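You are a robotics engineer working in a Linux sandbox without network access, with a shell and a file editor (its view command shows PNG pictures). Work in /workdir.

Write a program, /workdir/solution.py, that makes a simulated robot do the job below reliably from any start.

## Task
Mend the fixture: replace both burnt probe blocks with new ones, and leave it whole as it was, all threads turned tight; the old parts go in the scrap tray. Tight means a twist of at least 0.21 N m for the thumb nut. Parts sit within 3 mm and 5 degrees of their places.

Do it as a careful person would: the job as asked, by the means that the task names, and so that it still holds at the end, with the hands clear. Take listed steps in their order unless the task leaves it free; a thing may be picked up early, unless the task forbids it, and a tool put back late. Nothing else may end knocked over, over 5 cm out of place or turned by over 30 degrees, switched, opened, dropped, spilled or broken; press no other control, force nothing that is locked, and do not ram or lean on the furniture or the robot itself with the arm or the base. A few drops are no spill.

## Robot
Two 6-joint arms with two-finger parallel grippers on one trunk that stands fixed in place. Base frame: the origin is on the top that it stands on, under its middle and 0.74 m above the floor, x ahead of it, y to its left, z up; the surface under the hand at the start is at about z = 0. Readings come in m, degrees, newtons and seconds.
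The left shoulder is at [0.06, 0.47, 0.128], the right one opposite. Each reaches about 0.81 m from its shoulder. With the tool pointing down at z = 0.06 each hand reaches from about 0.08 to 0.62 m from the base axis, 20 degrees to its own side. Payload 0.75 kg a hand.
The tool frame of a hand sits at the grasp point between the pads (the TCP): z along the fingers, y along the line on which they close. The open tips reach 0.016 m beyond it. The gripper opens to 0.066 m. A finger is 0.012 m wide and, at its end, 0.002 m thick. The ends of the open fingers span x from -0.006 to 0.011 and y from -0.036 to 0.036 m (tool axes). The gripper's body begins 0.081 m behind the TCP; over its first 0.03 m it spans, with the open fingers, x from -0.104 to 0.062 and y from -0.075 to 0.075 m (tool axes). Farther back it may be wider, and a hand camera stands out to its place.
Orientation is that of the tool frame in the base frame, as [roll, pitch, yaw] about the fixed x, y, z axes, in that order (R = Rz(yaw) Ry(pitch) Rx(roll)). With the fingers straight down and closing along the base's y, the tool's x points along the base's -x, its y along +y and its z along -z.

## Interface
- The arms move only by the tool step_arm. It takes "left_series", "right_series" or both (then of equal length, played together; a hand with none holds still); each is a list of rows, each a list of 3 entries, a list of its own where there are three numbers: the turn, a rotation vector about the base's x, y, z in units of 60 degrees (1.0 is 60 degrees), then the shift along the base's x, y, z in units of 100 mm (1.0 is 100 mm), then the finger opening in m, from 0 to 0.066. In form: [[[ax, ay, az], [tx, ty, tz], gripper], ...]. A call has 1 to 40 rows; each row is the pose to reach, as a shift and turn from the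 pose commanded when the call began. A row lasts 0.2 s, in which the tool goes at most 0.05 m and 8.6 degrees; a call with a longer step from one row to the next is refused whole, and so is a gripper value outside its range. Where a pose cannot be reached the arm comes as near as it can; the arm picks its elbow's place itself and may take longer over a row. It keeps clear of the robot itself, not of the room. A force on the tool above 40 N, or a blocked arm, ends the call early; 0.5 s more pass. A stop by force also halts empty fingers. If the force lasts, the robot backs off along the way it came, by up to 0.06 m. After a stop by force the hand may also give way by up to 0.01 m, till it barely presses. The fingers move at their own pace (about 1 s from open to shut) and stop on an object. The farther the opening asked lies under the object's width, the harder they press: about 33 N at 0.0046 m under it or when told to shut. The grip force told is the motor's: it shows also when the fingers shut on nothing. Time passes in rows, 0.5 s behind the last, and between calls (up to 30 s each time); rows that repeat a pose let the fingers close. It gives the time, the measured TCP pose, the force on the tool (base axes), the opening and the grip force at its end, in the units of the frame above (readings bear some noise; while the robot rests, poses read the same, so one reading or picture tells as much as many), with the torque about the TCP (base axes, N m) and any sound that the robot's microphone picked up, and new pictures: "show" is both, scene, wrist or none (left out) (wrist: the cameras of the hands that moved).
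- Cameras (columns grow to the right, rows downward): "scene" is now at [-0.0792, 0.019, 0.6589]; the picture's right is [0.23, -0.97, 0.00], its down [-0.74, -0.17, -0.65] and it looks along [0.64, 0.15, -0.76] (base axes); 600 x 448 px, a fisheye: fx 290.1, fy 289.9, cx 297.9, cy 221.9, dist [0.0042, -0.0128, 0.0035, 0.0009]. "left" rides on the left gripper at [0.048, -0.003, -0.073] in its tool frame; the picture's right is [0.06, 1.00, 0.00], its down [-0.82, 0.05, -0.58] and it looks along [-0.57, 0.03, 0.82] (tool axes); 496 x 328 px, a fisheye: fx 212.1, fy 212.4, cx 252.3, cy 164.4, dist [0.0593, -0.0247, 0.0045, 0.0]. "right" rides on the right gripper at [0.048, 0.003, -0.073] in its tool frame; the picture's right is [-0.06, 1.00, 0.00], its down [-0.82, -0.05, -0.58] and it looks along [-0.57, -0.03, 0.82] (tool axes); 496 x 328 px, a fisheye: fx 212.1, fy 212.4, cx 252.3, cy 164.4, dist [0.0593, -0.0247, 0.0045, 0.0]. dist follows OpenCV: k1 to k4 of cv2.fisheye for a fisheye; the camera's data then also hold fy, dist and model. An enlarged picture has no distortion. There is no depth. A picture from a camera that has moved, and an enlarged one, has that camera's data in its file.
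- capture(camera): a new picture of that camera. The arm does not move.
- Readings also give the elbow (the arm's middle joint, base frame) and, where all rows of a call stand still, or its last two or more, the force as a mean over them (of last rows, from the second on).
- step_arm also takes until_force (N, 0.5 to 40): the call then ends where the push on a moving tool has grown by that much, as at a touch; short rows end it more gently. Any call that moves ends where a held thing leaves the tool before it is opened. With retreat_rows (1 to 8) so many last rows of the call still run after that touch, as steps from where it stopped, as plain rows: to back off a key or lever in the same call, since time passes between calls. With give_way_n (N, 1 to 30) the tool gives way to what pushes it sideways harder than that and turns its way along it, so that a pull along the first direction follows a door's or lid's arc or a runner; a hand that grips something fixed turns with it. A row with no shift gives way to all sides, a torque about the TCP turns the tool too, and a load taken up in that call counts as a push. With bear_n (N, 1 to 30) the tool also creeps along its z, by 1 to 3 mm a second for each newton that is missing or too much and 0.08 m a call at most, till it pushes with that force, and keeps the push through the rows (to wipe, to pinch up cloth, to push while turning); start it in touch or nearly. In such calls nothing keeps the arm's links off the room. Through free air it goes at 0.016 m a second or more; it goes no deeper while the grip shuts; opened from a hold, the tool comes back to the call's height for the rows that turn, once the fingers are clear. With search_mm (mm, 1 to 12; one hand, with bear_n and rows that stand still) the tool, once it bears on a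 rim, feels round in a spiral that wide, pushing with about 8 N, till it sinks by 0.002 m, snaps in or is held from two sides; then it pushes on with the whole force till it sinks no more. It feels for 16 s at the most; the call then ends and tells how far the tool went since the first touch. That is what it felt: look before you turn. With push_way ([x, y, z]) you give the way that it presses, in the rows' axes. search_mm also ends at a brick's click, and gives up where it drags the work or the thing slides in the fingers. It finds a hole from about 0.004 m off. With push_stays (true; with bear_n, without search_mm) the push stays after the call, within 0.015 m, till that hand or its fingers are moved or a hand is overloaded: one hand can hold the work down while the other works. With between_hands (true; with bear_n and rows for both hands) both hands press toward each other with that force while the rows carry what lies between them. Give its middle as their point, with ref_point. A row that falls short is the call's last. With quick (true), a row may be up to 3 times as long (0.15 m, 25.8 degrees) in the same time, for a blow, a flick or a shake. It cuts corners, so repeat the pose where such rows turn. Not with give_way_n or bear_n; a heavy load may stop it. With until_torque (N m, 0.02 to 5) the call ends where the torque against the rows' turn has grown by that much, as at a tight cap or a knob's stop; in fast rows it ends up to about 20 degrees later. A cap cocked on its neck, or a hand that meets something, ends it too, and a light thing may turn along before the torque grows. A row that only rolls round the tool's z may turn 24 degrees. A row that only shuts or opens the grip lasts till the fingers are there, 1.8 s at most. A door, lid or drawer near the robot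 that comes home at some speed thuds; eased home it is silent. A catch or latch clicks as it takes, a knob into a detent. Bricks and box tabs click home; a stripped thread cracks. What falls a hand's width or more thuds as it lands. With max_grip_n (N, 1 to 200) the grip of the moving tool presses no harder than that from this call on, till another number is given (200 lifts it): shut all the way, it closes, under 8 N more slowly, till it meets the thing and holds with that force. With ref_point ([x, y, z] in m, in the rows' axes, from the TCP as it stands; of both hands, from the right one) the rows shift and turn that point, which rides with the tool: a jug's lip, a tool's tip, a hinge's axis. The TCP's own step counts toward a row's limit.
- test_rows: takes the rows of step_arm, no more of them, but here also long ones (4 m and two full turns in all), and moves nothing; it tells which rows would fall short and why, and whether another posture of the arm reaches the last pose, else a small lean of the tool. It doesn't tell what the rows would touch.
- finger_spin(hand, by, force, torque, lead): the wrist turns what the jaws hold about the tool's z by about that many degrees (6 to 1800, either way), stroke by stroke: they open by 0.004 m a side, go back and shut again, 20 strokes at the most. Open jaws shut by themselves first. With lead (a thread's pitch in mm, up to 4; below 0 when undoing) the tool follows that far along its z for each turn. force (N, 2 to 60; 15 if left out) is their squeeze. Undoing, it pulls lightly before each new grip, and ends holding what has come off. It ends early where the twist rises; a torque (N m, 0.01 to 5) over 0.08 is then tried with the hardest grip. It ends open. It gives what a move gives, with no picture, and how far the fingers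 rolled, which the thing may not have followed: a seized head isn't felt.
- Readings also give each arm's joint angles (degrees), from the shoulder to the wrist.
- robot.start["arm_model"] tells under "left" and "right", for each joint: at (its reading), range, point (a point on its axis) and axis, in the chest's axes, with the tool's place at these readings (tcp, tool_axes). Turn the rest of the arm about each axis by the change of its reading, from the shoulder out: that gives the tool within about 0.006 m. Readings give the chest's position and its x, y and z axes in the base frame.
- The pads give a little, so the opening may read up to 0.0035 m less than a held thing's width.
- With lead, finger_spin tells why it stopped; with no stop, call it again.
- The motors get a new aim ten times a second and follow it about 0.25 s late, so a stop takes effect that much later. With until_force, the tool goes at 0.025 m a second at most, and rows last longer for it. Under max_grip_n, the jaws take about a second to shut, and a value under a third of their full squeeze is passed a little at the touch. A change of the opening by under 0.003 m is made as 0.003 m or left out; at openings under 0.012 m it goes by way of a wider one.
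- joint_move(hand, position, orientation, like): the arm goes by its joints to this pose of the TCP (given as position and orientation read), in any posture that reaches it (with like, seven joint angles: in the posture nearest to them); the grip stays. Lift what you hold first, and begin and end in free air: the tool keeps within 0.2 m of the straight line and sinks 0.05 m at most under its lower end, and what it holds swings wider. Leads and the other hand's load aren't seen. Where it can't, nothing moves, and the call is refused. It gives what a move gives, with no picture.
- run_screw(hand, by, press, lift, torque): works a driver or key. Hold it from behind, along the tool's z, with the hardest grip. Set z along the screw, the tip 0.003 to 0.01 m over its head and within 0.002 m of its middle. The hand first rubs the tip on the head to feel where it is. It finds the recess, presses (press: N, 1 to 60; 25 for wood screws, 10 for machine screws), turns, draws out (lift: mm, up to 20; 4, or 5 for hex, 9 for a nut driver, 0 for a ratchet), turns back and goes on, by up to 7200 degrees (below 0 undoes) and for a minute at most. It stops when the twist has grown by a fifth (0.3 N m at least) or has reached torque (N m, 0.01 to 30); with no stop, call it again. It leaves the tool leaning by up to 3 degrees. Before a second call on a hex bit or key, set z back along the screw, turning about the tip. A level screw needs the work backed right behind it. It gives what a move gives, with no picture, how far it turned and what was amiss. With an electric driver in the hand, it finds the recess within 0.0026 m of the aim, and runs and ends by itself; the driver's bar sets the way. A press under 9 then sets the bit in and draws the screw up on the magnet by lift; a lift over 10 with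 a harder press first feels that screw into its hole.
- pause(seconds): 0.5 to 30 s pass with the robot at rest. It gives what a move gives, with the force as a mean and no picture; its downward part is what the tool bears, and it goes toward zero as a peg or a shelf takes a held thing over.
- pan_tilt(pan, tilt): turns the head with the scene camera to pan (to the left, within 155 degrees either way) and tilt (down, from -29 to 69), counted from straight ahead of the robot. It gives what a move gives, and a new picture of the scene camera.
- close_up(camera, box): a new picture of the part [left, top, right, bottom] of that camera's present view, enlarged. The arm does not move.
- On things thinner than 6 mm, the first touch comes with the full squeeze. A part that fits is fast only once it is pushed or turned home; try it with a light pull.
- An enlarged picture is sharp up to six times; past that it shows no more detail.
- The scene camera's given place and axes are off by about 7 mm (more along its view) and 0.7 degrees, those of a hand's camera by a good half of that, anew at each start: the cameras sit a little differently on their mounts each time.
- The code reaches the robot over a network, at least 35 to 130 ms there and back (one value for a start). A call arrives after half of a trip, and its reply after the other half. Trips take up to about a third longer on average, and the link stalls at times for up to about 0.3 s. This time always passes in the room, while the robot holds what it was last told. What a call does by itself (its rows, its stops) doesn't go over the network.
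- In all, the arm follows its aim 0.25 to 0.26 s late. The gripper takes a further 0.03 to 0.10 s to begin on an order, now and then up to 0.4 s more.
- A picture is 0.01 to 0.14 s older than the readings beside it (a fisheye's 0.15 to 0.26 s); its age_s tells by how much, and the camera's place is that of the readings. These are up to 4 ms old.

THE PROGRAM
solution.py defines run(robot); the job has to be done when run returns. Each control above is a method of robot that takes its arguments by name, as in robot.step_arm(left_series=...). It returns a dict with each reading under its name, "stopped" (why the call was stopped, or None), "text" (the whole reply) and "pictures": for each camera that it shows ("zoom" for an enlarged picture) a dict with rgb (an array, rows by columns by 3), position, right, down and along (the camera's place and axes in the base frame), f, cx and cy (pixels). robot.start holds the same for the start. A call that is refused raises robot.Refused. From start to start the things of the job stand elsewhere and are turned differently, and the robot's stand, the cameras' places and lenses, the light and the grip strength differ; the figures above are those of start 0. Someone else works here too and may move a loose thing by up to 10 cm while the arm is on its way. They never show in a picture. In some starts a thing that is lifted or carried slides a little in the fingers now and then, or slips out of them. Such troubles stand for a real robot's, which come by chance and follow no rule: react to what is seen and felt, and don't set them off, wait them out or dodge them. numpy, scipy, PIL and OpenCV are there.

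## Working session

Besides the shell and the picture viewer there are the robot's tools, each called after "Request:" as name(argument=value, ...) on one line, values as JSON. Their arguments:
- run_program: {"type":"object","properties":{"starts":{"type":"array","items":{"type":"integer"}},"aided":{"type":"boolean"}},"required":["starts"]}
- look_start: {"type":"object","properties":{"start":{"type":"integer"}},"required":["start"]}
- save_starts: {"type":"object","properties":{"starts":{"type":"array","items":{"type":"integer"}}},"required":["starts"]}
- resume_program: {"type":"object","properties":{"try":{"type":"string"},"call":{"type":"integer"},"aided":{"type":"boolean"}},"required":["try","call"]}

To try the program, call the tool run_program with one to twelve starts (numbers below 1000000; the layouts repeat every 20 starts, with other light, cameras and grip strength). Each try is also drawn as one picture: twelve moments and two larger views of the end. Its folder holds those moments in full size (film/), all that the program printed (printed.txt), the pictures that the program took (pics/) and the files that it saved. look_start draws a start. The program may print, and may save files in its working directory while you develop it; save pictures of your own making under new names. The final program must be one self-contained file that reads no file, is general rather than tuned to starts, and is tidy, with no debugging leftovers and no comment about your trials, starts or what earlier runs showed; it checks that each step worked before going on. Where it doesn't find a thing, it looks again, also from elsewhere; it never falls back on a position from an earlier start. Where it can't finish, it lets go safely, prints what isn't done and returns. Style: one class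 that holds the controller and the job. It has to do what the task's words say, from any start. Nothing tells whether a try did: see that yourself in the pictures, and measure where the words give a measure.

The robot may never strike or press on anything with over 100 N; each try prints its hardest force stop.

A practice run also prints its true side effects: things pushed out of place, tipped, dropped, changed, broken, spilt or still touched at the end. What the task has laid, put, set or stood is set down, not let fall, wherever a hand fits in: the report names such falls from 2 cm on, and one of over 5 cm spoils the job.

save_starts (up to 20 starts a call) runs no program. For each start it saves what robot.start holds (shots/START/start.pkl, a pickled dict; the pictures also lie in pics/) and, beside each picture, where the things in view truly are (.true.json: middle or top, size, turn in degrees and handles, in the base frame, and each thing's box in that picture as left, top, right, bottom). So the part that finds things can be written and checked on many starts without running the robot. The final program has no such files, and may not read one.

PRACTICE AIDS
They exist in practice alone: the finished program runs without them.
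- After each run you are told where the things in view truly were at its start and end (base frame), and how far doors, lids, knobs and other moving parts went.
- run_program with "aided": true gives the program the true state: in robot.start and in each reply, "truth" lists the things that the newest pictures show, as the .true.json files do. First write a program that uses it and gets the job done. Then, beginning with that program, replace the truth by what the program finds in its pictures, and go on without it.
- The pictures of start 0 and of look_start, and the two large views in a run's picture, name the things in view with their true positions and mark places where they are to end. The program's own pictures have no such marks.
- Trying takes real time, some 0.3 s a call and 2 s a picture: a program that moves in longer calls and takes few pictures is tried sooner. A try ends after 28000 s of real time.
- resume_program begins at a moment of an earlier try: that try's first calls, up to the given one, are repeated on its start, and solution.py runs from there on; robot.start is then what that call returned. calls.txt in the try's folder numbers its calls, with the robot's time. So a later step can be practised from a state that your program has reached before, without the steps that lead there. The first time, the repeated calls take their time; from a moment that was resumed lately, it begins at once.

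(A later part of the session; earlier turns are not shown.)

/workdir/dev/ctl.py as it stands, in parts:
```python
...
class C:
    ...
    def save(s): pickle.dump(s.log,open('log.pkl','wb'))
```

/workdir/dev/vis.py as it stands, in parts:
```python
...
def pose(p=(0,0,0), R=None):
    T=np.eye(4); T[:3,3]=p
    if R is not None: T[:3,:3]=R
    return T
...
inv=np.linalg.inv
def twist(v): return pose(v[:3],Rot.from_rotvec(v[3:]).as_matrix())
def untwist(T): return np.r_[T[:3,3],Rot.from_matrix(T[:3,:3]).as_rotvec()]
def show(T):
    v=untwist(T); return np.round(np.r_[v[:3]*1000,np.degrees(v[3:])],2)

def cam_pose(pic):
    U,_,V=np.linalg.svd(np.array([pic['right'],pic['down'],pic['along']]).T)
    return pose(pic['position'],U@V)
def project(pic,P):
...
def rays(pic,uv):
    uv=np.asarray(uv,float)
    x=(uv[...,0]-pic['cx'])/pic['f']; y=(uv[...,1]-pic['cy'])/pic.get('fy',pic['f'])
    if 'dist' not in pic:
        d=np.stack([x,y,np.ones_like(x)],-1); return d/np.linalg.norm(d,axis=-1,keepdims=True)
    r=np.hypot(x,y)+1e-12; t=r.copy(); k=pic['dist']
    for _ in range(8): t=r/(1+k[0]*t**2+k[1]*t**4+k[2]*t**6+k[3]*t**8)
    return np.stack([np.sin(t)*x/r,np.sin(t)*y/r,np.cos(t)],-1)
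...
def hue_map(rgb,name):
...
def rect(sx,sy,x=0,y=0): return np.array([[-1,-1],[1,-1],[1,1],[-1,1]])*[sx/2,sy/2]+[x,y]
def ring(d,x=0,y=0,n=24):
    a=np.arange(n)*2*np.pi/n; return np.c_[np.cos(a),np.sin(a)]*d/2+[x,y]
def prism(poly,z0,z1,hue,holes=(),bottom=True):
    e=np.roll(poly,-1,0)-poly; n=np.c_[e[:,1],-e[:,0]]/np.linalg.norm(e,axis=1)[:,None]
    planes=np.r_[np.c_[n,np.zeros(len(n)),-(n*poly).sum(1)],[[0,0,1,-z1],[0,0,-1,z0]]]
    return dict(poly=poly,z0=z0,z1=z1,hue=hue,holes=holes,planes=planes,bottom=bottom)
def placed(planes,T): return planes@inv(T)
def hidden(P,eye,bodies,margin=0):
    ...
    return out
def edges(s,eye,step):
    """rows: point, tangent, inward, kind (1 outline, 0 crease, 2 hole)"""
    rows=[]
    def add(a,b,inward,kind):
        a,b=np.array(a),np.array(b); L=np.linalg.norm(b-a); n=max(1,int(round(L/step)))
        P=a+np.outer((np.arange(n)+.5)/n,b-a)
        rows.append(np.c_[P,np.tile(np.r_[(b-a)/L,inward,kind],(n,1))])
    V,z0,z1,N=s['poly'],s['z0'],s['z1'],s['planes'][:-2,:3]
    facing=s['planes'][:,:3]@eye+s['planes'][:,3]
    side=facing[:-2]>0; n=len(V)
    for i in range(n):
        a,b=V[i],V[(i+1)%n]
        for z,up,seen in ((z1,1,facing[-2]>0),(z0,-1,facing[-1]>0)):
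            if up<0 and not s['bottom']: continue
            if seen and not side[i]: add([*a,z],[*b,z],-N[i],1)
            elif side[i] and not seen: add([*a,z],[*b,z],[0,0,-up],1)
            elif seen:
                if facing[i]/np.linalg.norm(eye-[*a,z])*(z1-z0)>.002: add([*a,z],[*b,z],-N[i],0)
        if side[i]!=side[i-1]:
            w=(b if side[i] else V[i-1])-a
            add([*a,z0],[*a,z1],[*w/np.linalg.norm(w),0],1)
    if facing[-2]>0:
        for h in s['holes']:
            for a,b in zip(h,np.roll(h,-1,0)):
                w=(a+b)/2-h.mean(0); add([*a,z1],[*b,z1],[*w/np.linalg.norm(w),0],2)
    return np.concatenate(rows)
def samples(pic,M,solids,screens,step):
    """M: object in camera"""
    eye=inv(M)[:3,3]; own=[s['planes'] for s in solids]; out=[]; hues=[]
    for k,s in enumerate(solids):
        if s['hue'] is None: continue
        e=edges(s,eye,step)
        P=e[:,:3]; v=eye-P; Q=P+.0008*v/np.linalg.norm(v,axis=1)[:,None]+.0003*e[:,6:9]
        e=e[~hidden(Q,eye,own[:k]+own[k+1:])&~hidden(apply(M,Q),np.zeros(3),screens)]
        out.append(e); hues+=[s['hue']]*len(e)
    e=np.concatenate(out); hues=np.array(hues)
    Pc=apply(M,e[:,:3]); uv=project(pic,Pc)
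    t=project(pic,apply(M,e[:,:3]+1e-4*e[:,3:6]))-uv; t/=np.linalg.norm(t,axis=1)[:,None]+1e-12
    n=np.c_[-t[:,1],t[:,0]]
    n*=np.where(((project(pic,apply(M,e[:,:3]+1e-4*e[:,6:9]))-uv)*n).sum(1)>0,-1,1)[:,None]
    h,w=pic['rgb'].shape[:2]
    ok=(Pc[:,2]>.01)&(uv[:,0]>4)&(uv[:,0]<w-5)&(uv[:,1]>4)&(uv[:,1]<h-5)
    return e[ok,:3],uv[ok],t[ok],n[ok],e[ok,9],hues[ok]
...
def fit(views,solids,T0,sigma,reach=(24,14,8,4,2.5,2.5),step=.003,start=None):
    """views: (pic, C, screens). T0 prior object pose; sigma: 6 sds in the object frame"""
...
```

Request:
run_program(starts=[0,3,11,17], aided=true)

```text
start 0: the program ran to its end; ended at 136 s after 82 calls; force stops 0; side effects: none; picture: runs/004_start0/film.png
truly, at the start (base frame, m): probe block middle [0.242, -0.368, 0.023], turned -62.0 degrees; probe block middle [0.175, -0.1, 0.049], turned -90.0 degrees; probe block middle [0.271, -0.42, 0.023], turned -62.0 degrees; guide plate middle [0.175, -0.1, 0.053], turned -90.0 degrees; nest plate middle [0.175, -0.1, 0.063], turned -90.0 degrees; thumb nut middle [0.175, -0.03, 0.075], turned -90.0 degrees; thumb nut middle [0.175, -0.17, 0.075], turned -90.0 degrees; burnt probe block middle [0.175, -0.066, 0.049], turned -90.0 degrees; burnt probe block middle [0.175, -0.134, 0.049], turned -90.0 degrees; scrap tray inside top [0.255, 0.17, 0.004], turned -90.0 degrees; block tray middle [0.257, -0.394, 0.008], turned -62.0 degrees; scrap tray middle [0.255, 0.17, 0.013], turned -90.0 degrees
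truly, at the end (base frame, m): probe block middle [0.242, -0.368, 0.023], turned -62.0 degrees; probe block middle [0.175, -0.1, 0.049], turned -90.0 degrees; probe block middle [0.271, -0.42, 0.023], turned -62.0 degrees; guide plate middle [0.175, -0.1, 0.053], turned -90.0 degrees; nest plate middle [0.175, -0.1, 0.063], turned -90.0 degrees; thumb nut middle [0.175, -0.03, 0.075], turned -90.0 degrees; thumb nut middle [0.175, -0.17, 0.075], turned -90.0 degrees; burnt probe block middle [0.175, -0.066, 0.049], turned -90.0 degrees; burnt probe block middle [0.175, -0.134, 0.049], turned -90.0 degrees; scrap tray inside top [0.255, 0.17, 0.004], turned -90.0 degrees; block tray middle [0.257, -0.394, 0.008], turned -62.0 degrees; scrap tray middle [0.255, 0.17, 0.013], turned -90.0 degrees; leaflet middle [0.496, -0.055, 0.133], turned -90.0 degrees
[72.7, 7.0, 0.0, 94.4, 0.0, 78.8, -17.4]
amp 2 0.03 [-0.    0.53 -1.27 -0.22  0.6   0.04] [-2.1, -5.8, -2.1] [0.22 0.5  2.06 0.02 1.06 0.02]
amp -2 0.03 [-0.   -0.55 -0.45 -0.42 -0.13  0.03] [1.3, 6.9, 0.3] [ 0.29  0.21 -1.78  0.22 -1.26  0.02]
amp -2 0.03 [ 0.15 -0.58 -0.46 -0.39  0.07  0.14] [1.9, 6.2, 1.4] [ 0.1  -0.22 -1.99  0.07 -1.17  0.04]
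amp 2 0.03 [ 0.14  0.48 -1.24  0.15  0.46  0.23] [-1.4, -6.5, -1.8] [-0.2   0.34  2.09 -0.19  1.16 -0.04]
amp 2 0.002 [ 0.16  0.56 -1.35 -0.    0.54  0.42] [-1.0, -4.2, -1.0] [-0.02  0.11  1.24 -0.11  0.68 -0.01]
amp -2 0.002 [-0.18 -1.07  0.   -0.38  0.   -0.2 ] [1.3, 6.8, 1.2] [ 0.28 -0.13 -1.99  0.21 -1.2   0.01]
amp -2 0.002 [-0.19 -0.77 -0.17 -0.45 -0.01 -0.05] [1.6, 6.6, 0.6] [ 0.25  0.11 -1.81  0.2  -1.21  0.04]
amp 2 0.002 [ 0.17  0.3  -0.92 -0.07  0.2   0.24] [-1.5, -5.3, -2.2] [-0.02  0.53  1.91 -0.15  0.93 -0.04]
amp 0.5 0.03 [ 0.17  0.44 -1.24  0.07  0.66  0.43] [-1.8, -5.2, -1.6] [0.07 0.37 1.8  0.   1.   0.01]
amp -0.5 0.03 [-0.05 -0.08 -0.73 -0.2   0.13  0.06] [-1.0, -2.1, -0.5] [ 0.16  0.27  0.89  0.14  0.6  -0.03]
amp -0.5 0.03 [ 0.17 -0.53 -0.24 -0.62  0.02  0.26] [0.5, 3.8, 0.1] [ 0.28  0.06 -1.02  0.19 -0.76  0.  ]
amp 0.5 0.03 [-0.05 -0.05 -0.71  0.01  0.45  0.11] [0.2, -1.8, -1.5] [-0.25  0.38  0.71 -0.21  0.17 -0.04]
plain [-1.12 -1.58 -5.74 -0.1  -0.26 -0.77  0.03  0.45 -0.01] [1.32 1.15 0.95 0.19 0.35 0.34 0.08 0.18 0.19]
alt1 [-0.92 -2.21 -5.27  0.11 -0.23 -0.73 -0.28  0.26  0.12] [0.47 0.33 1.41 0.04 0.16 0.14 0.09 0.1  0.12]
alt2 [-0.89 -1.46 -4.81  0.06 -0.21 -0.65 -0.23  0.32  0.1 ] [0.47 0.69 0.24 0.06 0.13 0.17 0.06 0.15 0.15]
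alt1s [-0.92 -0.85 -5.86  0.02 -0.42 -0.57 -0.22  0.3   0.12] [0.39 0.82 1.26 0.06 0.22 0.16 0.07 0.1  0.1 ]

start 3: the program ran to its end; ended at 141 s after 82 calls; force stops 0; side effects: none; picture: runs/004_start3/film.png
truly, at the start (base frame, m): probe block middle [0.219, -0.233, 0.023], turned -122.0 degrees; probe block middle [0.225, 0.0, 0.049], turned -90.0 degrees; probe block middle [0.187, -0.284, 0.023], turned -122.0 degrees; guide plate middle [0.225, 0.0, 0.053], turned -90.0 degrees; nest plate middle [0.225, 0.0, 0.063], turned -90.0 degrees; thumb nut middle [0.225, 0.07, 0.075], turned -90.0 degrees; thumb nut middle [0.225, -0.07, 0.075], turned -90.0 degrees; burnt probe block middle [0.225, 0.034, 0.049], turned -90.0 degrees; burnt probe block middle [0.225, -0.034, 0.049], turned -90.0 degrees; scrap tray inside top [0.305, 0.27, 0.004], turned -90.0 degrees; leaflet middle [0.515, -0.091, 0.133], turned -100.0 degrees; scrap tray middle [0.305, 0.27, 0.013], turned -90.0 degrees; block tray middle [0.203, -0.259, 0.008], turned -122.0 degrees
truly, at the end (base frame, m): probe block middle [0.219, -0.233, 0.023], turned -122.0 degrees; probe block middle [0.225, 0.0, 0.049], turned -90.0 degrees; probe block middle [0.187, -0.284, 0.023], turned -122.0 degrees; guide plate middle [0.225, 0.0, 0.053], turned -90.0 degrees; nest plate middle [0.225, 0.0, 0.063], turned -90.0 degrees; thumb nut middle [0.225, 0.07, 0.075], turned -90.0 degrees; thumb nut middle [0.225, -0.07, 0.075], turned -90.0 degrees; burnt probe block middle [0.225, 0.034, 0.049], turned -90.0 degrees; burnt probe block middle [0.225, -0.034, 0.049], turned -90.0 degrees; scrap tray inside top [0.305, 0.27, 0.004], turned -90.0 degrees;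 scrap tray middle [0.305, 0.27, 0.013], turned -90.0 degrees; block tray middle [0.203, -0.259, 0.008], turned -122.0 degrees; leaflet middle [0.515, -0.091, 0.133], turned -100.0 degrees
[70.3, 29.5, 0.0, 60.5, 0.4, 90.5, -19.7]
amp 2 0.03 [ 0.23  0.16 -0.71 -0.37 -0.09  0.29] [-2.5, -9.2, -2.3] [-0.08  0.77  2.42 -0.19  1.74 -0.02]
amp -2 0.03 [ 0.37 -1.84  0.89 -0.92 -0.96  0.21] [3.5, 10.8, 2.1] [ 0.09 -0.64 -2.75  0.14 -2.09  0.03]
amp -2 0.03 [ 0.27 -1.63  0.31 -0.91 -0.56 -0.07] [4.6, 11.3, 2.2] [-0.05 -0.65 -3.04  0.06 -2.33  0.02]
amp 2 0.03 [ 0.33  0.23 -1.03 -0.57  0.22  0.27] [-3.3, -8.3, -2.7] [ 0.17  0.94  2.46 -0.03  1.64  0.02]
amp 2 0.002 [ 0.46  0.01 -0.61 -0.44 -0.21  0.16] [-2.8, -9.4, -2.4] [-0.    0.83  2.51 -0.18  1.81 -0.01]
amp -2 0.002 [ 0.13 -1.51  0.07 -0.76 -0.44  0.14] [3.4, 8.9, 0.6] [-0.17 -0.03 -2.04  0.01 -1.83  0.02]
amp -2 0.002 [ 0.16 -1.53  0.12 -0.94 -0.2   0.36] [4.3, 10.7, 1.8] [-0.02 -0.43 -2.73  0.01 -2.16  0.01]
amp 2 0.002 [ 0.49  0.26 -0.96 -0.51  0.21  0.47] [-4.1, -9.7, -2.6] [0.3  0.87 2.75 0.04 1.98 0.02]
amp 0.5 0.03 [ 0.34  0.21 -0.92 -0.31  0.09  0.32] [-3.3, -9.8, -2.8] [-0.04  0.93  2.7  -0.08  1.88  0.02]
amp -0.5 0.03 [ 0.19 -0.42 -0.09 -1.03 -0.6   0.27] [0.9, 1.5, 1.7] [-0.2  -0.65 -0.69 -0.01 -0.19  0.02]
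amp -0.5 0.03 [ 0.23 -0.97  0.21 -1.15 -0.42  0.22] [2.6, 8.6, 2.9] [ 0.2  -1.07 -2.51  0.2  -1.64  0.02]
amp 0.5 0.03 [ 0.34 -0.43 -0.46 -0.67 -0.32  0.33] [-2.3, -8.2, -4.0] [-0.27  1.61  2.71 -0.08  1.52 -0.  ]
plain [-0.64 -1.35 -7.66  0.24 -0.85 -0.04 -0.66 -0.5   0.23] [1.65 0.86 3.34 0.14 0.6  0.53 0.03 0.22 0.15]
alt1 [-0.72 -1.73 -9.42  0.31 -0.84 -0.41 -0.82 -0.2   0.33] [0.24 0.4  1.27 0.02 0.19 0.12 0.05 0.14 0.05]
alt2 [-0.89 -1.66 -6.38  0.3  -0.47 -0.45 -0.83 -0.17  0.23] [0.43 0.83 2.73 0.06 0.28 0.08 0.05 0.18 0.18]
alt1s [-0.18 -0.93 -8.53  0.3  -0.84 -0.23 -0.73 -0.23  0.27] [0.28 0.51 3.13 0.02 0.4  0.09 0.08 0.12 0.05]

start 11: the program ran to its end; ended at 143 s after 82 calls; force stops 0; side effects: none; picture: runs/004_start11/film.png
truly, at the start (base frame, m): probe block middle [0.156, -0.232, 0.023], turned -61.0 degrees; probe block middle [0.225, 0.0, 0.049], turned -90.0 degrees; probe block middle [0.185, -0.284, 0.023], turned -61.0 degrees; guide plate middle [0.225, 0.0, 0.053], turned -90.0 degrees; nest plate middle [0.225, 0.0, 0.063], turned -90.0 degrees; thumb nut middle [0.225, 0.07, 0.075], turned -90.0 degrees; thumb nut middle [0.225, -0.07, 0.075], turned -90.0 degrees; burnt probe block middle [0.225, 0.034, 0.049], turned -90.0 degrees; burnt probe block middle [0.225, -0.034, 0.049], turned -90.0 degrees; scrap tray inside top [0.305, 0.27, 0.004], turned -90.0 degrees; leaflet middle [0.498, -0.006, 0.133], turned -91.0 degrees; block tray middle [0.171, -0.258, 0.008], turned -61.0 degrees; scrap tray middle [0.305, 0.27, 0.013], turned -90.0 degrees
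truly, at the end (base frame, m): probe block middle [0.156, -0.232, 0.023], turned -61.0 degrees; probe block middle [0.225, 0.0, 0.049], turned -90.0 degrees; probe block middle [0.185, -0.284, 0.023], turned -61.0 degrees; guide plate middle [0.225, 0.0, 0.053], turned -90.0 degrees; nest plate middle [0.225, 0.0, 0.063], turned -90.0 degrees; thumb nut middle [0.225, 0.07, 0.075], turned -90.0 degrees; thumb nut middle [0.225, -0.07, 0.075], turned -90.0 degrees; burnt probe block middle [0.225, 0.034, 0.049], turned -90.0 degrees; burnt probe block middle [0.225, -0.034, 0.049], turned -90.0 degrees; scrap tray inside top [0.305, 0.27, 0.004], turned -90.0 degrees; scrap tray middle [0.305, 0.27, 0.013], turned -90.0 degrees; leaflet middle [0.498, -0.006, 0.133], turned -91.0 degrees; block tray middle [0.171, -0.258, 0.008], turned -61.0 degrees
[70.5, 29.2, 0.0, 61.1, 0.4, 89.9, -19.5]
amp 2 0.03 [-0.02  0.2  -0.47 -0.38 -0.35  0.24] [-2.6, -8.0, -1.9] [ 0.11  0.58  2.09 -0.09  1.52 -0.  ]
amp -2 0.03 [ 0.23 -1.63  0.1  -1.01 -0.47 -0.11] [4.4, 11.1, 1.9] [-0.24 -0.56 -2.87 -0.03 -2.22  0.  ]
amp -2 0.03 [ 0.44 -1.7   0.33 -1.15 -0.69  0.27] [4.9, 10.8, 2.3] [-0.21 -0.69 -2.98 -0.05 -2.22 -0.01]
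amp 2 0.03 [ 0.1   0.04 -0.5  -0.44 -0.17  0.31] [-3.1, -5.6, -1.0] [0.52 0.33 1.59 0.17 1.29 0.01]
amp 2 0.002 [ 0.49  0.34 -0.84 -0.6  -0.06  0.7 ] [-2.5, -8.3, -2.7] [ 0.    0.96  2.33 -0.11  1.53 -0.03]
amp -2 0.002 [ 0.3  -1.6   0.39 -1.14 -0.48  0.4 ] [3.8, 10.3, 1.9] [-0.1  -0.58 -2.65  0.02 -2.04  0.01]
amp -2 0.002 [ 0.2  -1.76  0.64 -0.95 -0.81  0.38] [4.1, 10.5, 2.2] [ 0.08 -0.73 -2.88  0.05 -2.19  0.  ]
amp 2 0.002 [ 0.52 -0.08 -0.   -0.79 -0.61  0.58] [-3.4, -8.8, -3.6] [ 0.13  1.37  2.8  -0.01  1.75 -0.01]
amp 0.5 0.03 [ 0.5   0.33 -0.41 -0.7  -0.15  0.65] [-0.4, -1.4, 1.0] [-0.03 -0.42  0.12 -0.08  0.42 -0.01]
amp -0.5 0.03 [ 0.15 -0.25  0.19 -0.88 -0.67  0.3 ] [-1.7, -1.6, -0.3] [ 0.52 -0.01  0.4   0.27  0.32  0.02]
amp -0.5 0.03 [ 0.46 -0.56  0.39 -1.03 -0.84  0.52] [1.9, 4.2, 1.3] [-0.16 -0.39 -1.18 -0.   -0.8   0.  ]
amp 0.5 0.03 [ 0.47 -0.17  0.05 -0.49 -0.48  0.63] [-1.7, -3.9, -1.7] [ 0.17  0.61  1.24  0.04  0.74 -0.03]
plain [ 0.38 -1.03 -5.89  0.28 -0.75  0.14 -0.52 -0.47  0.43] [1.37 0.72 4.14 0.14 0.64 0.42 0.03 0.2  0.13]
alt1 [-0.99 -1.57 -8.7   0.32 -0.81 -0.3  -0.92 -0.28  0.4 ] [0.58 0.41 1.54 0.04 0.24 0.25 0.06 0.17 0.09]
alt2 [-0.28 -1.02 -6.91  0.35 -0.75 -0.05 -0.87 -0.36  0.45] [0.53 0.59 2.24 0.05 0.31 0.29 0.08 0.24 0.08]
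alt1s [-0.38 -0.36 -8.94  0.3  -1.08  0.12 -0.84 -0.45  0.42] [1.11 0.83 3.72 0.11 0.45 0.3  0.1  0.16 0.12]

start 17: the program ran to its end; ended at 146 s after 82 calls; force stops 0; side effects: none; picture: runs/004_start17/film.png
truly, at the start (base frame, m): probe block middle [0.194, -0.25, 0.023], turned -117.0 degrees; probe block middle [0.225, 0.0, 0.049], turned -90.0 degrees; probe block middle [0.167, -0.303, 0.023], turned -117.0 degrees; guide plate middle [0.225, 0.0, 0.053], turned -90.0 degrees; nest plate middle [0.225, 0.0, 0.063], turned -90.0 degrees; thumb nut middle [0.225, 0.07, 0.075], turned -90.0 degrees; thumb nut middle [0.225, -0.07, 0.075], turned -90.0 degrees; burnt probe block middle [0.225, 0.034, 0.049], turned -90.0 degrees; burnt probe block middle [0.225, -0.034, 0.049], turned -90.0 degrees; scrap tray inside top [0.305, 0.27, 0.004], turned -90.0 degrees; leaflet middle [0.515, 0.081, 0.133], turned -92.0 degrees; scrap tray middle [0.305, 0.27, 0.013], turned -90.0 degrees; block tray middle [0.18, -0.277, 0.008], turned -117.0 degrees
truly, at the end (base frame, m): probe block middle [0.194, -0.25, 0.023], turned -117.0 degrees; probe block middle [0.225, 0.0, 0.049], turned -90.0 degrees; probe block middle [0.167, -0.303, 0.023], turned -117.0 degrees; guide plate middle [0.225, 0.0, 0.053], turned -90.0 degrees; nest plate middle [0.225, 0.0, 0.063], turned -90.0 degrees; thumb nut middle [0.225, 0.07, 0.075], turned -90.0 degrees; thumb nut middle [0.225, -0.07, 0.075], turned -90.0 degrees; burnt probe block middle [0.225, 0.034, 0.049], turned -90.0 degrees; burnt probe block middle [0.225, -0.034, 0.049], turned -90.0 degrees; scrap tray inside top [0.305, 0.27, 0.004], turned -90.0 degrees; scrap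 tray middle [0.305, 0.27, 0.013], turned -90.0 degrees; block tray middle [0.18, -0.277, 0.008], turned -117.0 degrees; leaflet middle [0.515, 0.081, 0.133], turned -92.0 degrees
[70.4, 29.2, 0.0, 61.1, 0.4, 89.9, -19.6]
amp 2 0.03 [ 0.23  0.32 -0.83 -0.58  0.24  0.21] [-3.7, -9.1, -2.4] [ 0.5   0.79  2.51  0.09  1.77 -0.02]
amp -2 0.03 [ 0.41 -1.7   1.08 -1.   -1.08  0.15] [3.2, 9.2, 1.0] [ 0.01 -0.12 -2.11  0.13 -1.78 -0.  ]
amp -2 0.03 [ 0.45 -1.78  0.88 -1.23 -0.99  0.11] [4.1, 10.5, 1.1] [ 0.06 -0.06 -2.45  0.1  -2.09  0.01]
amp 2 0.03 [ 0.39  0.17 -0.55 -0.83 -0.06  0.51] [-3.2, -7.8, -2.2] [ 0.24  0.67  2.18  0.02  1.52 -0.03]
amp 2 0.002 [ 0.57  0.27 -0.67 -0.76  0.01  0.27] [-2.4, -8.6, -2.7] [-0.11  0.93  2.36 -0.11  1.56  0.  ]
amp -2 0.002 [ 0.3  -1.73  0.51 -0.91 -0.81  0.3 ] [4.6, 8.9, 1.6] [-0.7  -0.47 -2.36 -0.23 -1.83 -0.01]
amp -2 0.002 [ 0.2  -1.59  0.29 -1.02 -0.65  0.37] [2.1, 6.2, -0.7] [ 0.17  0.56 -1.09  0.13 -1.27  0.01]
amp 2 0.002 [ 0.5   0.28 -0.68 -0.82  0.13  0.56] [-3.3, -8.2, -1.8] [ 0.23  0.51  2.18  0.02  1.65 -0.04]
amp 0.5 0.03 [ 0.36  0.07 -0.51 -0.48 -0.02  0.51] [-3.5, -9.0, -2.1] [ 0.2   0.62  2.39 -0.    1.77  0.01]
amp -0.5 0.03 [ 0.3  -0.46  0.11 -1.07 -0.66  0.46] [1.1, 2.2, 0.3] [-0.16  0.04 -0.45 -0.04 -0.36  0.  ]
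amp -0.5 0.03 [ 0.24 -1.02  0.62 -1.09 -0.96  0.3 ] [1.6, 3.9, 0.1] [-0.1   0.09 -0.84  0.06 -0.82  0.01]
amp 0.5 0.03 [ 0.43 -0.37 -0.15 -0.78 -0.4   0.59] [-1.6, -4.1, -1.0] [ 0.09  0.24  1.04  0.01  0.74 -0.02]
plain [ 0.4  -1.28 -6.2   0.42 -0.9   0.32 -0.83 -0.74  0.55] [1.06 0.71 3.78 0.11 0.56 0.32 0.02 0.16 0.13]
alt1 [-0.54 -1.46 -7.94  0.34 -0.78 -0.23 -0.86 -0.29  0.38] [0.2  0.39 1.99 0.02 0.23 0.09 0.1  0.15 0.06]
alt2 [-0.7  -0.92 -5.5   0.29 -0.63 -0.   -0.84 -0.41  0.28] [0.52 0.27 2.63 0.05 0.27 0.11 0.03 0.14 0.19]
alt1s [-0.21 -0.57 -8.15  0.36 -0.9  -0.05 -0.91 -0.31  0.27] [0.42 0.29 2.57 0.04 0.41 0.26 0.07 0.23 0.04]
```

```bash
cd /workdir; cat > tmp.py <<'EOF'
import sys; sys.path.insert(0,'dev')
from vis import *
import pickle,time
from PIL import Image
np.set_printoptions(precision=2,suppress=True,linewidth=170)
S=[prism(rect(.11,.2),0,.029,'pale'),prism(rect(.05,.176),.049,.057,'gold'),prism(rect(.054,.176),.057,.067,'blue',[ring(.023,0,y) for y in(-.034,0,.034)])]+[prism(ring(.0305,0,y),.067,.083,'gold',[ring(.0088,0,y,8)],False) for y in (-.07,.07)]
ims=[]
for st,Fp in ((0,[.175,-.1,0]),(3,[.225,0,0]),(11,[.225,0,0]),(17,[.225,0,0])):
  log=pickle.load(open(f'runs/004_start{st}/log.pkl','rb'))
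  F=pose(Fp); print(st)
  for n,k,r in log:
    if 'right_position' in r: last=r
    if n in('capture','close_up'):
        h=k['camera']
        pic=list(r['pictures'].values())[0]; C=cam_pose(pic); t=time.time()
        if k['box'][1]>0: ims.append(pic['rgb']); continue
        T,q=fit([(pic,C,[])],S,F,[.02]*3+[.1]*3)
        Tt=pose(last[h+'_position'],Rot.from_euler('xyz',last[h+'_orientation'],degrees=True).as_matrix())
        true=F@inv(T)@Tt
        print(h,np.array(last[h+'_joint angles'])[[0,1,3,5,6]],'dpos',((true-Tt)[:3,3]*1000).round(1),'drot',show(F@inv(T))[3:],round(q['share'],2),q['n'],round(q['rms'],2), show(inv(Tt)@C)[:3],last[h+'_grip_width'])
print(len(ims))
Image.fromarray(np.vstack([np.hstack(ims[0:3]),np.hstack(ims[9:12])])).save('pics/m.png')
EOF
python3 tmp.py
```

```text
0
right [ 72.9   7.5  99.3  73.  -17.3] dpos [ 3.5 -3.1  8.5] drot [-0.61 -0.41 -0.37] 0.95 438 0.29 [ 46.61   3.01 -73.94] 0.066
right [ 72.9   8.4 101.3  69.7 -17. ] dpos [ 3.4 -3.2  8.4] drot [-0.61 -0.35 -0.34] 0.76 310 0.31 [ 46.71   2.9  -73.98] 0.03
right [ 72.5   9.6 101.1  70.5  72.2] dpos [ 0.7 -3.4  8.9] drot [-0.32 -0.66 -0.38] 0.79 355 0.35 [ 47.97   3.78 -73.7 ] 0.0
right [ 68.9  -1.1 115.   67.5 -21. ] dpos [ 3.6 -3.2  8.3] drot [-0.77 -0.38 -0.26] 0.96 556 0.32 [ 46.69   3.09 -74.22] 0.066
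right [ 69.3  -1.9 115.5  67.5  69.6] dpos [ 1.2 -3.7  8.2] drot [-0.27 -0.49 -0.34] 0.79 297 0.33 [ 47.69   3.97 -74.21] 0.066
right [ 65.9 -10.9 107.9  84.6 -24.2] dpos [ 4.2 -3.6  8.6] drot [-0.89 -0.44 -0.57] 0.91 536 0.31 [ 46.4    3.12 -74.14] 0.066
left [ 78.   58.6  13.3 108.7  -9.8] dpos [2.  7.9 1.9] drot [0.13 2.26 0.51] 0.93 438 0.27 [ 47.26  -3.03 -72.97] 0.066
left [ 78.2  59.   14.1 107.  -10.9] dpos [1.9 8.  1.8] drot [0.08 2.3  0.54] 0.77 359 0.29 [ 47.14  -2.77 -72.98] 0.03
left [ 78.7  60.7  14.7 106.2  26.2] dpos [0.3 7.1 1.9] drot [0.38 2.36 0.64] 0.6 267 0.31 [ 47.28  -3.46 -72.71] 0.0
left [ 76.4  34.1  61.6  84.9 -13.5] dpos [0.8 7.7 1.9] drot [0.2  2.36 1.36] 0.92 533 0.37 [ 47.19  -3.06 -72.7 ] 0.066
left [78.  33.7 60.9 86.1 77.6] dpos [-1.9  5.1  0.9] drot [0.12 2.39 1.3 ] 0.84 335 0.32 [ 47.98  -3.37 -73.09] 0.066
left [ 76.   29.   56.   97.4 -13.6] dpos [0.7 8.5 2.2] drot [0.21 2.31 0.97] 0.94 548 0.34 [ 46.91  -2.85 -72.98] 0.066
3
right [ 70.8  29.8  66.8  83.9 -19.3] dpos [-0.4 -0.5  0.9] drot [ 1.23  4.26 -4.51] 0.94 379 0.37 [ 46.19   2.67 -74.15] 0.0659
right [ 70.7  29.7  69.   81.  -19.2] dpos [-0.1 -0.6  0.9] drot [ 1.31  4.3  -4.67] 0.76 301 0.39 [ 46.25   2.83 -73.88] 0.03
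right [71.  30.5 67.4 83.4 70.9] dpos [ 3.8 -7.3  0.5] drot [ 1.11  3.66 -4.63] 0.73 330 0.39 [ 47.53   4.16 -74.17] 0.0
right [ 67.3  19.   88.   74.8 -22.8] dpos [-1.6  0.1  1. ] drot [ 1.49  3.88 -5.29] 0.89 515 0.46 [ 46.56   2.72 -73.99] 0.0659
right [68.1 18.2 88.6 75.4 68.5] dpos [ 2.4 -7.5 -0.5] drot [ 1.73  3.51 -5.29] 0.73 251 0.41 [ 47.74   4.06 -74.16] 0.0659
right [ 65.2  10.9  81.2  90.1 -24.8] dpos [-3.2  0.3  0.8] drot [ 1.7   3.97 -4.1 ] 0.91 534 0.45 [ 46.43   2.5  -74.19] 0.0659
left [ 70.3  29.7  66.8  84.2 -19.5] dpos [ 0.9 13.5  6.8] drot [ 2.34  1.26 -4.25] 0.93 437 0.28 [ 47.12  -3.27 -72.93] 0.0659
left [ 70.5  30.1  68.3  81.2 -19.6] dpos [ 0.8 13.8  6.4] drot [ 2.42  1.2  -4.25] 0.76 356 0.31 [ 47.06  -3.4  -73.01] 0.03
left [71.  30.4 68.9 81.3 70.5] dpos [0.8 3.3 6.3] drot [ 1.89  0.47 -4.27] 0.84 378 0.35 [ 47.89  -3.9  -72.67] 0.0
left [ 67.7  18.9  88.7  74.4 -22.1] dpos [ 0.5 13.3  7.6] drot [ 2.43  1.5  -4.26] 0.92 534 0.35 [ 47.26  -3.06 -72.76] 0.0659
left [68.1 18.2 88.8 75.1 68.4] dpos [0.5 3.2 6.2] drot [ 1.75  0.81 -4.26] 0.74 283 0.34 [ 48.14  -3.88 -72.62] 0.0659
left [ 65.4  11.3  80.6  90.3 -24.7] dpos [ 0.5 13.   8.3] drot [ 2.29  1.55 -4.26] 0.91 535 0.3 [ 47.13  -3.09 -72.56] 0.0659
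11
right [ 70.6  29.8  66.5  84.4 -19.2] dpos [-5.7  4.7  4.8] drot [ 1.19 -0.4   0.83] 0.94 378 0.27 [ 48.79   1.67 -74.18] 0.0659
right [ 70.7  29.7  69.1  81.1 -19.4] dpos [-5.8  4.9  4.5] drot [ 1.19 -0.37  0.86] 0.76 297 0.32 [ 48.97   1.83 -74.29] 0.0301
right [71.4 30.2 67.8 83.  71.4] dpos [-3.7  6.6  4.6] drot [ 0.76 -0.68  0.85] 0.81 363 0.34 [ 46.63   2.   -74.22] 0.0
right [ 67.4  19.4  87.5  75.2 -22.9] dpos [-5.4  4.7  4.2] drot [ 1.18 -0.53  0.88] 0.93 492 0.33 [ 48.59   1.85 -74.15] 0.0659
right [68.4 18.4 88.1 75.5 68.6] dpos [-3.1  6.4  4. ] drot [ 0.86 -0.64  0.9 ] 0.76 290 0.35 [ 46.62   1.77 -74.25] 0.0659
right [ 65.2  10.8  81.9  89.8 -24.2] dpos [-4.7  3.6  4.5] drot [ 1.09 -0.63  0.78] 0.92 538 0.33 [ 48.78   1.75 -74.16] 0.0659
left [ 70.   29.2  66.9  84.5 -19.9] dpos [6.1 6.8 5.9] drot [-3.91 -3.13  3.69] 0.12 53 0.59 [ 48.56  -3.36 -72.59] 0.0659
left [ 70.7  30.5  67.8  81.6 -19.7] dpos [1.8 9.3 9.1] drot [-3.45 -2.72  4.5 ] 0.08 34 0.57 [ 48.55  -3.44 -72.88] 0.0301
left [71.1 30.9 68.2 81.8 71.2] dpos [ 4.8 -6.4 -8. ] drot [ 2.76 -9.01 -0.29] 0.75 385 0.51 [ 48.17  -1.9  -72.97] 0.0
left [ 67.4  19.   88.7  74.3 -22.5] dpos [9.1 0.7 8.1] drot [ 1.47 -5.56 -2.08] 0.48 276 0.42 [ 48.86  -3.31 -72.71] 0.0659
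left [68.2 18.3 88.4 75.4 68.5] dpos [ 7.6 -5.4 -6.9] drot [ 3.05 -8.5  -1.54] 0.85 259 0.43 [ 48.12  -1.99 -72.91] 0.0659
left [ 65.3  11.1  81.2  89.9 -24.7] dpos [-11.7   2.8  -6.3] drot [ 0.61 -2.48  0.5 ] 0.12 68 0.55 [ 48.63  -3.24 -72.53] 0.0659
17
right [ 70.7  29.7  66.4  84.4 -19.4] dpos [  9.    7.3 -10.6] drot [-2.7  -6.15  4.04] 0.95 379 0.31 [ 46.91   3.64 -74.06] 0.0659
right [ 70.7  29.6  69.4  80.6 -19.4] dpos [ 3.8  0.8 -2. ] drot [-5.14 -4.87 -0.44] 0.19 80 0.58 [ 46.48   3.92 -74.24] 0.03
right [71.2 30.8 66.5 84.  71.4] dpos [ 7.9 -1.2 -9.4] drot [-2.52 -5.67  4.07] 0.85 377 0.39 [ 48.5    3.71 -74.19] 0.0
right [ 67.1  19.3  88.   74.9 -22.8] dpos [ 10.4   5.6 -10.8] drot [-2.82 -5.89  5.17] 0.91 476 0.37 [ 46.78   3.9  -74.42] 0.0659
right [68.5 18.1 88.6 75.3 68.5] dpos [ 9.9 -2.  -8.6] drot [-2.48 -5.44  5.05] 0.8 216 0.35 [ 48.58   3.65 -74.08] 0.0659
right [ 64.9  11.2  81.1  90.1 -24.9] dpos [ 11.1   5.4 -10. ] drot [-3.21 -6.04  3.66] 0.88 514 0.29 [ 46.96   3.66 -74.04] 0.0659
left [ 70.4  29.6  67.2  84.1 -19.6] dpos [-4.  -2.3  5.7] drot [-2.94  2.94  0.78] 0.92 373 0.27 [ 47.2   -2.38 -72.81] 0.0659
left [ 70.5  30.2  68.3  81.1 -19.8] dpos [-3.9 -2.2  5.7] drot [-3.01  2.91  0.86] 0.77 292 0.33 [ 47.18  -2.7  -72.64] 0.03
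left [70.9 30.6 68.5 81.7 70.7] dpos [-5.8 -1.7  5.5] drot [-3.39  2.34  0.82] 0.7 313 0.34 [ 47.4   -3.38 -72.82] 0.0
left [ 67.5  18.9  88.7  74.3 -22.5] dpos [-4.4 -3.   5.4] drot [-2.9   2.72  1.39] 0.91 526 0.35 [ 47.2   -2.34 -72.83] 0.0659
left [68.2 18.2 88.7 75.1 68.6] dpos [-6.2 -1.4  4.6] drot [-3.55  2.37  1.2 ] 0.75 305 0.31 [ 47.55  -3.51 -72.78] 0.0659
left [ 65.4  11.1  80.8  90.3 -24.5] dpos [-4.3 -2.4  5.7] drot [-3.05  2.76  0.54] 0.93 543 0.34 [ 46.96  -2.52 -72.71] 0.0659
24
```

View /workdir/pics/m.png

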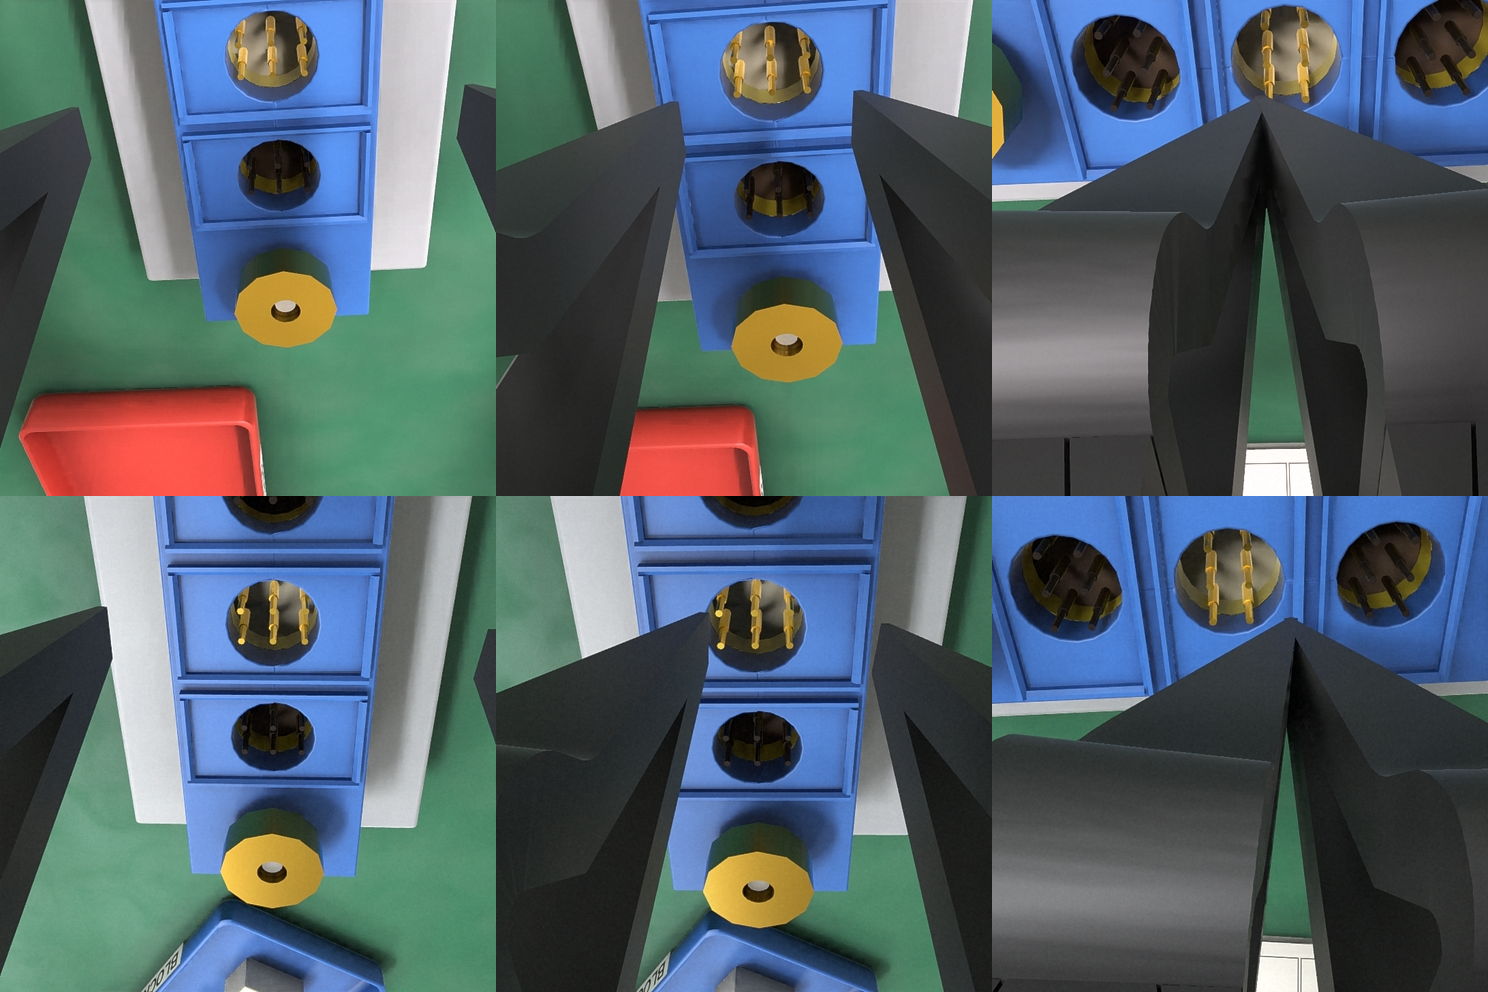

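```bash
cd /workdir; cat >> dev/vis.py <<'EOF'

def coarse(pic,M0,solids,screens,cands,blur=3):
    """cands: array of object-in-camera poses"""
    P,uv,t,n,kind,hues=samples(pic,M0,solids,screens,.005)
    k=kind==1; P,n,hues=P[k],n[k],hues[k]
    Q=project(pic,np.einsum('kij,nj->kni',cands[:,:3,:3],P)+cands[:,None,:3,3])
    score=0
    for h in set(hues):
        m=cv2.GaussianBlur(hue_map(pic['rgb'],h).astype(np.float32),(0,0),blur); k=hues==h
        for s in (-1,1):
            g=(Q[:,k]+s*1.5*blur*n[k]).astype(np.float32)
            score=score-s*cv2.remap(m,g[...,0],g[...,1],cv2.INTER_LINEAR).sum(1)
    return score/len(P)
def fk(m,q):
    T=np.eye(4)
    for j,d in zip([0,1,3,4,5,6],q):
        a,p=np.array(m['axis'][j]),np.array(m['point'][j])+[0,0,.128]; a=a/np.linalg.norm(a)
        R=Rot.from_rotvec(a*(d-np.radians(m['at'][j]))).as_matrix(); T=T@pose(p-R@p,R)
    return T
EOF
cat > tmp.py <<'EOF'
import sys; sys.path.insert(0,'dev')
from vis import *
import pickle,time
from scipy.optimize import least_squares
np.set_printoptions(precision=2,suppress=True,linewidth=170)
S=[prism(rect(.11,.2),0,.029,'pale'),prism(rect(.05,.176),.049,.057,'gold'),prism(rect(.054,.176),.057,.067,'blue',[ring(.023,0,y) for y in(-.034,0,.034)])]+[prism(ring(.0305,0,y),.067,.083,'gold',[ring(.0088,0,y,8)],False) for y in (-.07,.07)]
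g=np.radians(np.stack(np.meshgrid(np.arange(-14,15,2),np.arange(-14,15,2),np.arange(-9,10,3)),-1).reshape(-1,3))
RR=np.tile(np.eye(4),(len(g),1,1)); RR[:,:3,:3]=Rot.from_rotvec(g).as_matrix()
out={}
for st,Fp in ((0,[.175,-.1,0]),(3,[.225,0,0]),(11,[.225,0,0]),(17,[.225,0,0])):
  log=pickle.load(open(f'runs/004_start{st}/log.pkl','rb')); model=pickle.load(open(f'shots/{st}/start.pkl','rb'))['arm_model']
  F=pose(Fp); obs={'left':[],'right':[]}; fing={'left':[],'right':[]}
  for n,k,r in log:
    if 'right_position' in r: last=r
    if n in('capture','close_up'):
        h=k['camera']
        pic=list(r['pictures'].values())[0]; C=cam_pose(pic); t=time.time()
        fing[h].append((pic,last[h+'_grip_width'],k['box']))
        if k['box'][1]>0: continue
        cands=RR@inv(C)@F; sc=coarse(pic,inv(C)@F,S,[],cands,4)
        T,q=fit([(pic,C,[])],S,F,[.02]*3+[.1]*3,start=C@cands[sc.argmax()])
        Tt=pose(last[h+'_position'],Rot.from_euler('xyz',last[h+'_orientation'],degrees=True).as_matrix())
        if q['share']<.6: print('bad',st,h,q['share'],sc.max())
        obs[h].append((np.radians(last[h+'_joint angles'])[[0,1,3,4,5,6]],Tt,F@inv(T)@C,inv(Tt)@C))
  for h in obs:
    X0=pose([.048,.003 if h=='right' else -.003,-.073],obs[h][0][3][:3,:3])
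    def res(p,prior=True):
        e=[]
        for q,Tt,Ct,_ in obs[h]:
            Tp=pose(p[12:15])@fk(model[h],q+p[:6])@inv(fk(model[h],q))@Tt
            Xp=pose(p[6:9])@X0@twist(np.r_[0,0,0,p[9:12]])
            e.append(untwist(inv(Tp)@Ct@inv(Xp))/[.0003,.0003,.0003,.002,.002,.002])
        return np.r_[np.ravel(e),p/np.r_[[.06]*6,[.003]*3,[.005]*3,[.002]*3]] if prior else np.array(e)*[.3,.3,.3,.11,.11,.11]
    r=least_squares(res,np.zeros(15)); p=r.x
    print(st,h,'dq',np.degrees(p[:6]),'X',p[6:9]*1000,np.degrees(p[9:12]),'b',p[12:]*1000,'res rms',np.sqrt((res(p,False)**2).mean(0)))
    out[st,h]=(pose(p[6:9])@X0@twist(np.r_[0,0,0,p[9:12]]),fing[h],X0)
pickle.dump(out,open('dev/fing.pkl','wb'))
EOF
python3 tmp.py
```

```text
0 left dq [-0.81 -0.26  0.24  2.23  0.68  0.36] X [ 2.69  0.04 -0.29] [ 0.08 -0.05 -0.04] b [ 2.12  1.47 -0.05] res rms [0.16 0.18 0.2  0.03 0.1  0.03]
0 right dq [ 0.29  0.08 -0.28 -0.86  0.48  0.93] X [ 0.56 -2.08 -5.96] [0.16 0.21 0.18] b [ 1.02 -0.51  2.71] res rms [0.16 0.11 0.12 0.03 0.06 0.04]
3 left dq [-0.27  0.37 -0.37 -0.4   2.52 -4.4 ] X [ 4.65 -4.55 -5.12] [ 0.02 -0.56 -0.31] b [ 4.66 -0.05  2.13] res rms [0.17 0.22 0.29 0.05 0.07 0.02]
3 right dq [-1.55 -0.63  0.73  4.25  0.14  2.43] X [-5.65 -1.25  0.27] [-0.23  0.12  0.11] b [ 0.91 -2.16 -0.04] res rms [0.16 0.14 0.19 0.13 0.07 0.04]
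11 left dq [ 2.8   0.93 -0.03 -9.42 -0.31  4.03] X [2.11 1.44 2.32] [-0.16 -0.12 -0.14] b [-1.62 -6.74 -0.73] res rms [0.2  0.4  0.15 0.09 0.06 0.08]
11 right dq [ 0.43 -0.38 -0.12 -0.09 -0.61 -0.33] X [-0.04  1.85 -1.04] [-0.15  0.03  0.  ] b [-0.25 -0.03  0.83] res rms [0.17 0.27 0.2  0.05 0.04 0.04]
17 left dq [-0.65 -0.35  0.18  3.36 -1.67 -0.35] X [ 0.19  2.13 -2.19] [ 0.03 -0.34 -0.26] b [-1.47  3.5   0.83] res rms [0.12 0.19 0.23 0.04 0.1  0.04]
17 right dq [ 1.94  0.74 -0.15 -6.49 -0.41 -1.38] X [-4.26 -4.96  4.51] [ 0.35 -0.15 -0.07] b [-3.53  3.7  -0.65] res rms [0.2  0.32 0.29 0.1  0.07 0.07]
```

```bash
cd /workdir; python3 - <<'EOF'
import re
s=open('dev/vis.py').read()
a=s.index('def prism('); b=s.index('def placed(')
s=s[:a]+'''def prism(poly,z0,z1,hue,holes=(),bottom=True,upper=None):
    n=len(poly); i=np.arange(n); j=(i+1)%n
    lo=np.c_[poly,np.full(n,z0)]; hi=np.c_[poly if upper is None else upper,np.full(n,z1)]
    N=np.cross(lo[j]-lo,hi-lo); N/=np.linalg.norm(N,axis=1)[:,None]
    planes=np.r_[np.c_[N,-(N*lo).sum(1)],[[0,0,1,-z1],[0,0,-1,z0]]]
    E=[np.c_[hi,hi[j],i,np.full(n,n)],np.c_[lo,hi,i,(i-1)%n]]+[np.c_[lo,lo[j],i,np.full(n,n+1)]]*bottom
    return dict(hue=hue,planes=planes,edges=np.concatenate(E),middle=(lo+hi).mean(0)/2,top=hi.mean(0),height=z1-z0,
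                holes=[np.c_[h,np.full(len(h),z1)] for h in holes])
'''+s[b:]
a=s.index('def edges('); b=s.index('def samples(')
s=s[:a]+'''def edges(s,eye,step):
    """rows: point, tangent, inward, kind (1 outline, 0 crease, 2 hole)"""
    E=s['edges']; facing=s['planes']@np.r_[eye,1]
    f1,f2=facing[E[:,6].astype(int)],facing[E[:,7].astype(int)]
    outline=(f1>0)!=(f2>0)
    crease=(E[:,7]==len(facing)-2)&(f2>0)&(f1*s['height']>.002*np.linalg.norm(eye-s['middle']))
    L=[np.c_[E[k,:6],np.tile(np.r_[c,kind],(k.sum(),1))] for k,c,kind in ((outline,s['middle'],1),(crease,s['top'],0))]
    if facing[-2]>0:
        L+=[np.c_[h,np.roll(h,-1,0),3*h-2*h.mean(0),np.full(len(h),2)] for h in s['holes']]
    L=np.concatenate(L); d=L[:,3:6]-L[:,:3]; length=np.linalg.norm(d,axis=1)
    n=np.maximum(1,np.round(length/step)).astype(int); k=np.repeat(np.arange(len(L)),n)
    P=L[k,:3]+d[k]*((np.arange(len(k))-(np.cumsum(n)-n)[k]+.5)/n[k])[:,None]
    w=L[k,6:9]-P
    return np.c_[P,(d/length[:,None])[k],w/np.linalg.norm(w,axis=1)[:,None],L[k,9]]
'''+s[b:]
open('dev/vis.py','w').write(s)
EOF
cat > tmp.py <<'EOF'
import sys; sys.path.insert(0,'dev')
from vis import *
import pickle
np.set_printoptions(precision=2,suppress=True,linewidth=170)
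out=pickle.load(open('dev/fing.pkl','rb'))
X,f,X0=out[0,'right']
z=[x for x in f if x[2][1]>0]
def tri(uv1,uv2,sg):
    A=[];b=[]
    for (pic,w,_),uv in zip(z,(uv1,uv2)):
        d=X[:3,:3]@rays(pic,uv); o=X[:3,3]-[0,sg*w/2,0]; M=np.eye(3)-np.outer(d,d); A.append(M); b.append(M@o)
    return np.linalg.lstsq(np.vstack(A),np.concatenate(b))[0]*1000
print(tri((78,107),(676-496,102),-1),tri((91,157),(686-496,153),-1))
print(tri((464,85),(854-496,91),1),tri((458,137),(852-496,143),1))
print(tri((48,193),(632-496,190),-1))
print(X0[:3,:3], out[0,'left'][2][:3,:3])
for k,(X,f,X0) in out.items(): print(k,show(X0))
EOF
python3 tmp.py
```

```text
[ 7.66 -0.6  19.78] [-1.19  0.2  17.61]
[ 8.02  0.24 18.8 ] [-1.06 -0.04 17.32]
[-12.72 -13.    25.21]
[[-0.06 -0.82 -0.57]
 [ 1.   -0.05 -0.04]
 [ 0.   -0.58  0.82]] [[ 0.06 -0.82 -0.57]
 [ 1.    0.05  0.03]
 [-0.   -0.58  0.82]]
(0, 'left') [ 48.    -3.   -73.   -28.1  -26.43  83.7 ]
(0, 'right') [ 48.     3.   -73.   -26.83 -28.58  90.23]
(3, 'left') [ 48.    -3.   -73.   -28.04 -26.54  83.66]
(3, 'right') [ 48.     3.   -73.   -26.86 -28.48  90.26]
(11, 'left') [ 48.    -3.   -73.   -28.03 -26.3   83.6 ]
(11, 'right') [ 48.     3.   -73.   -26.9  -28.66  90.1 ]
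(17, 'left') [ 48.    -3.   -73.   -28.03 -26.49  83.59]
(17, 'right') [ 48.     3.   -73.   -26.9  -28.5   90.19]
```

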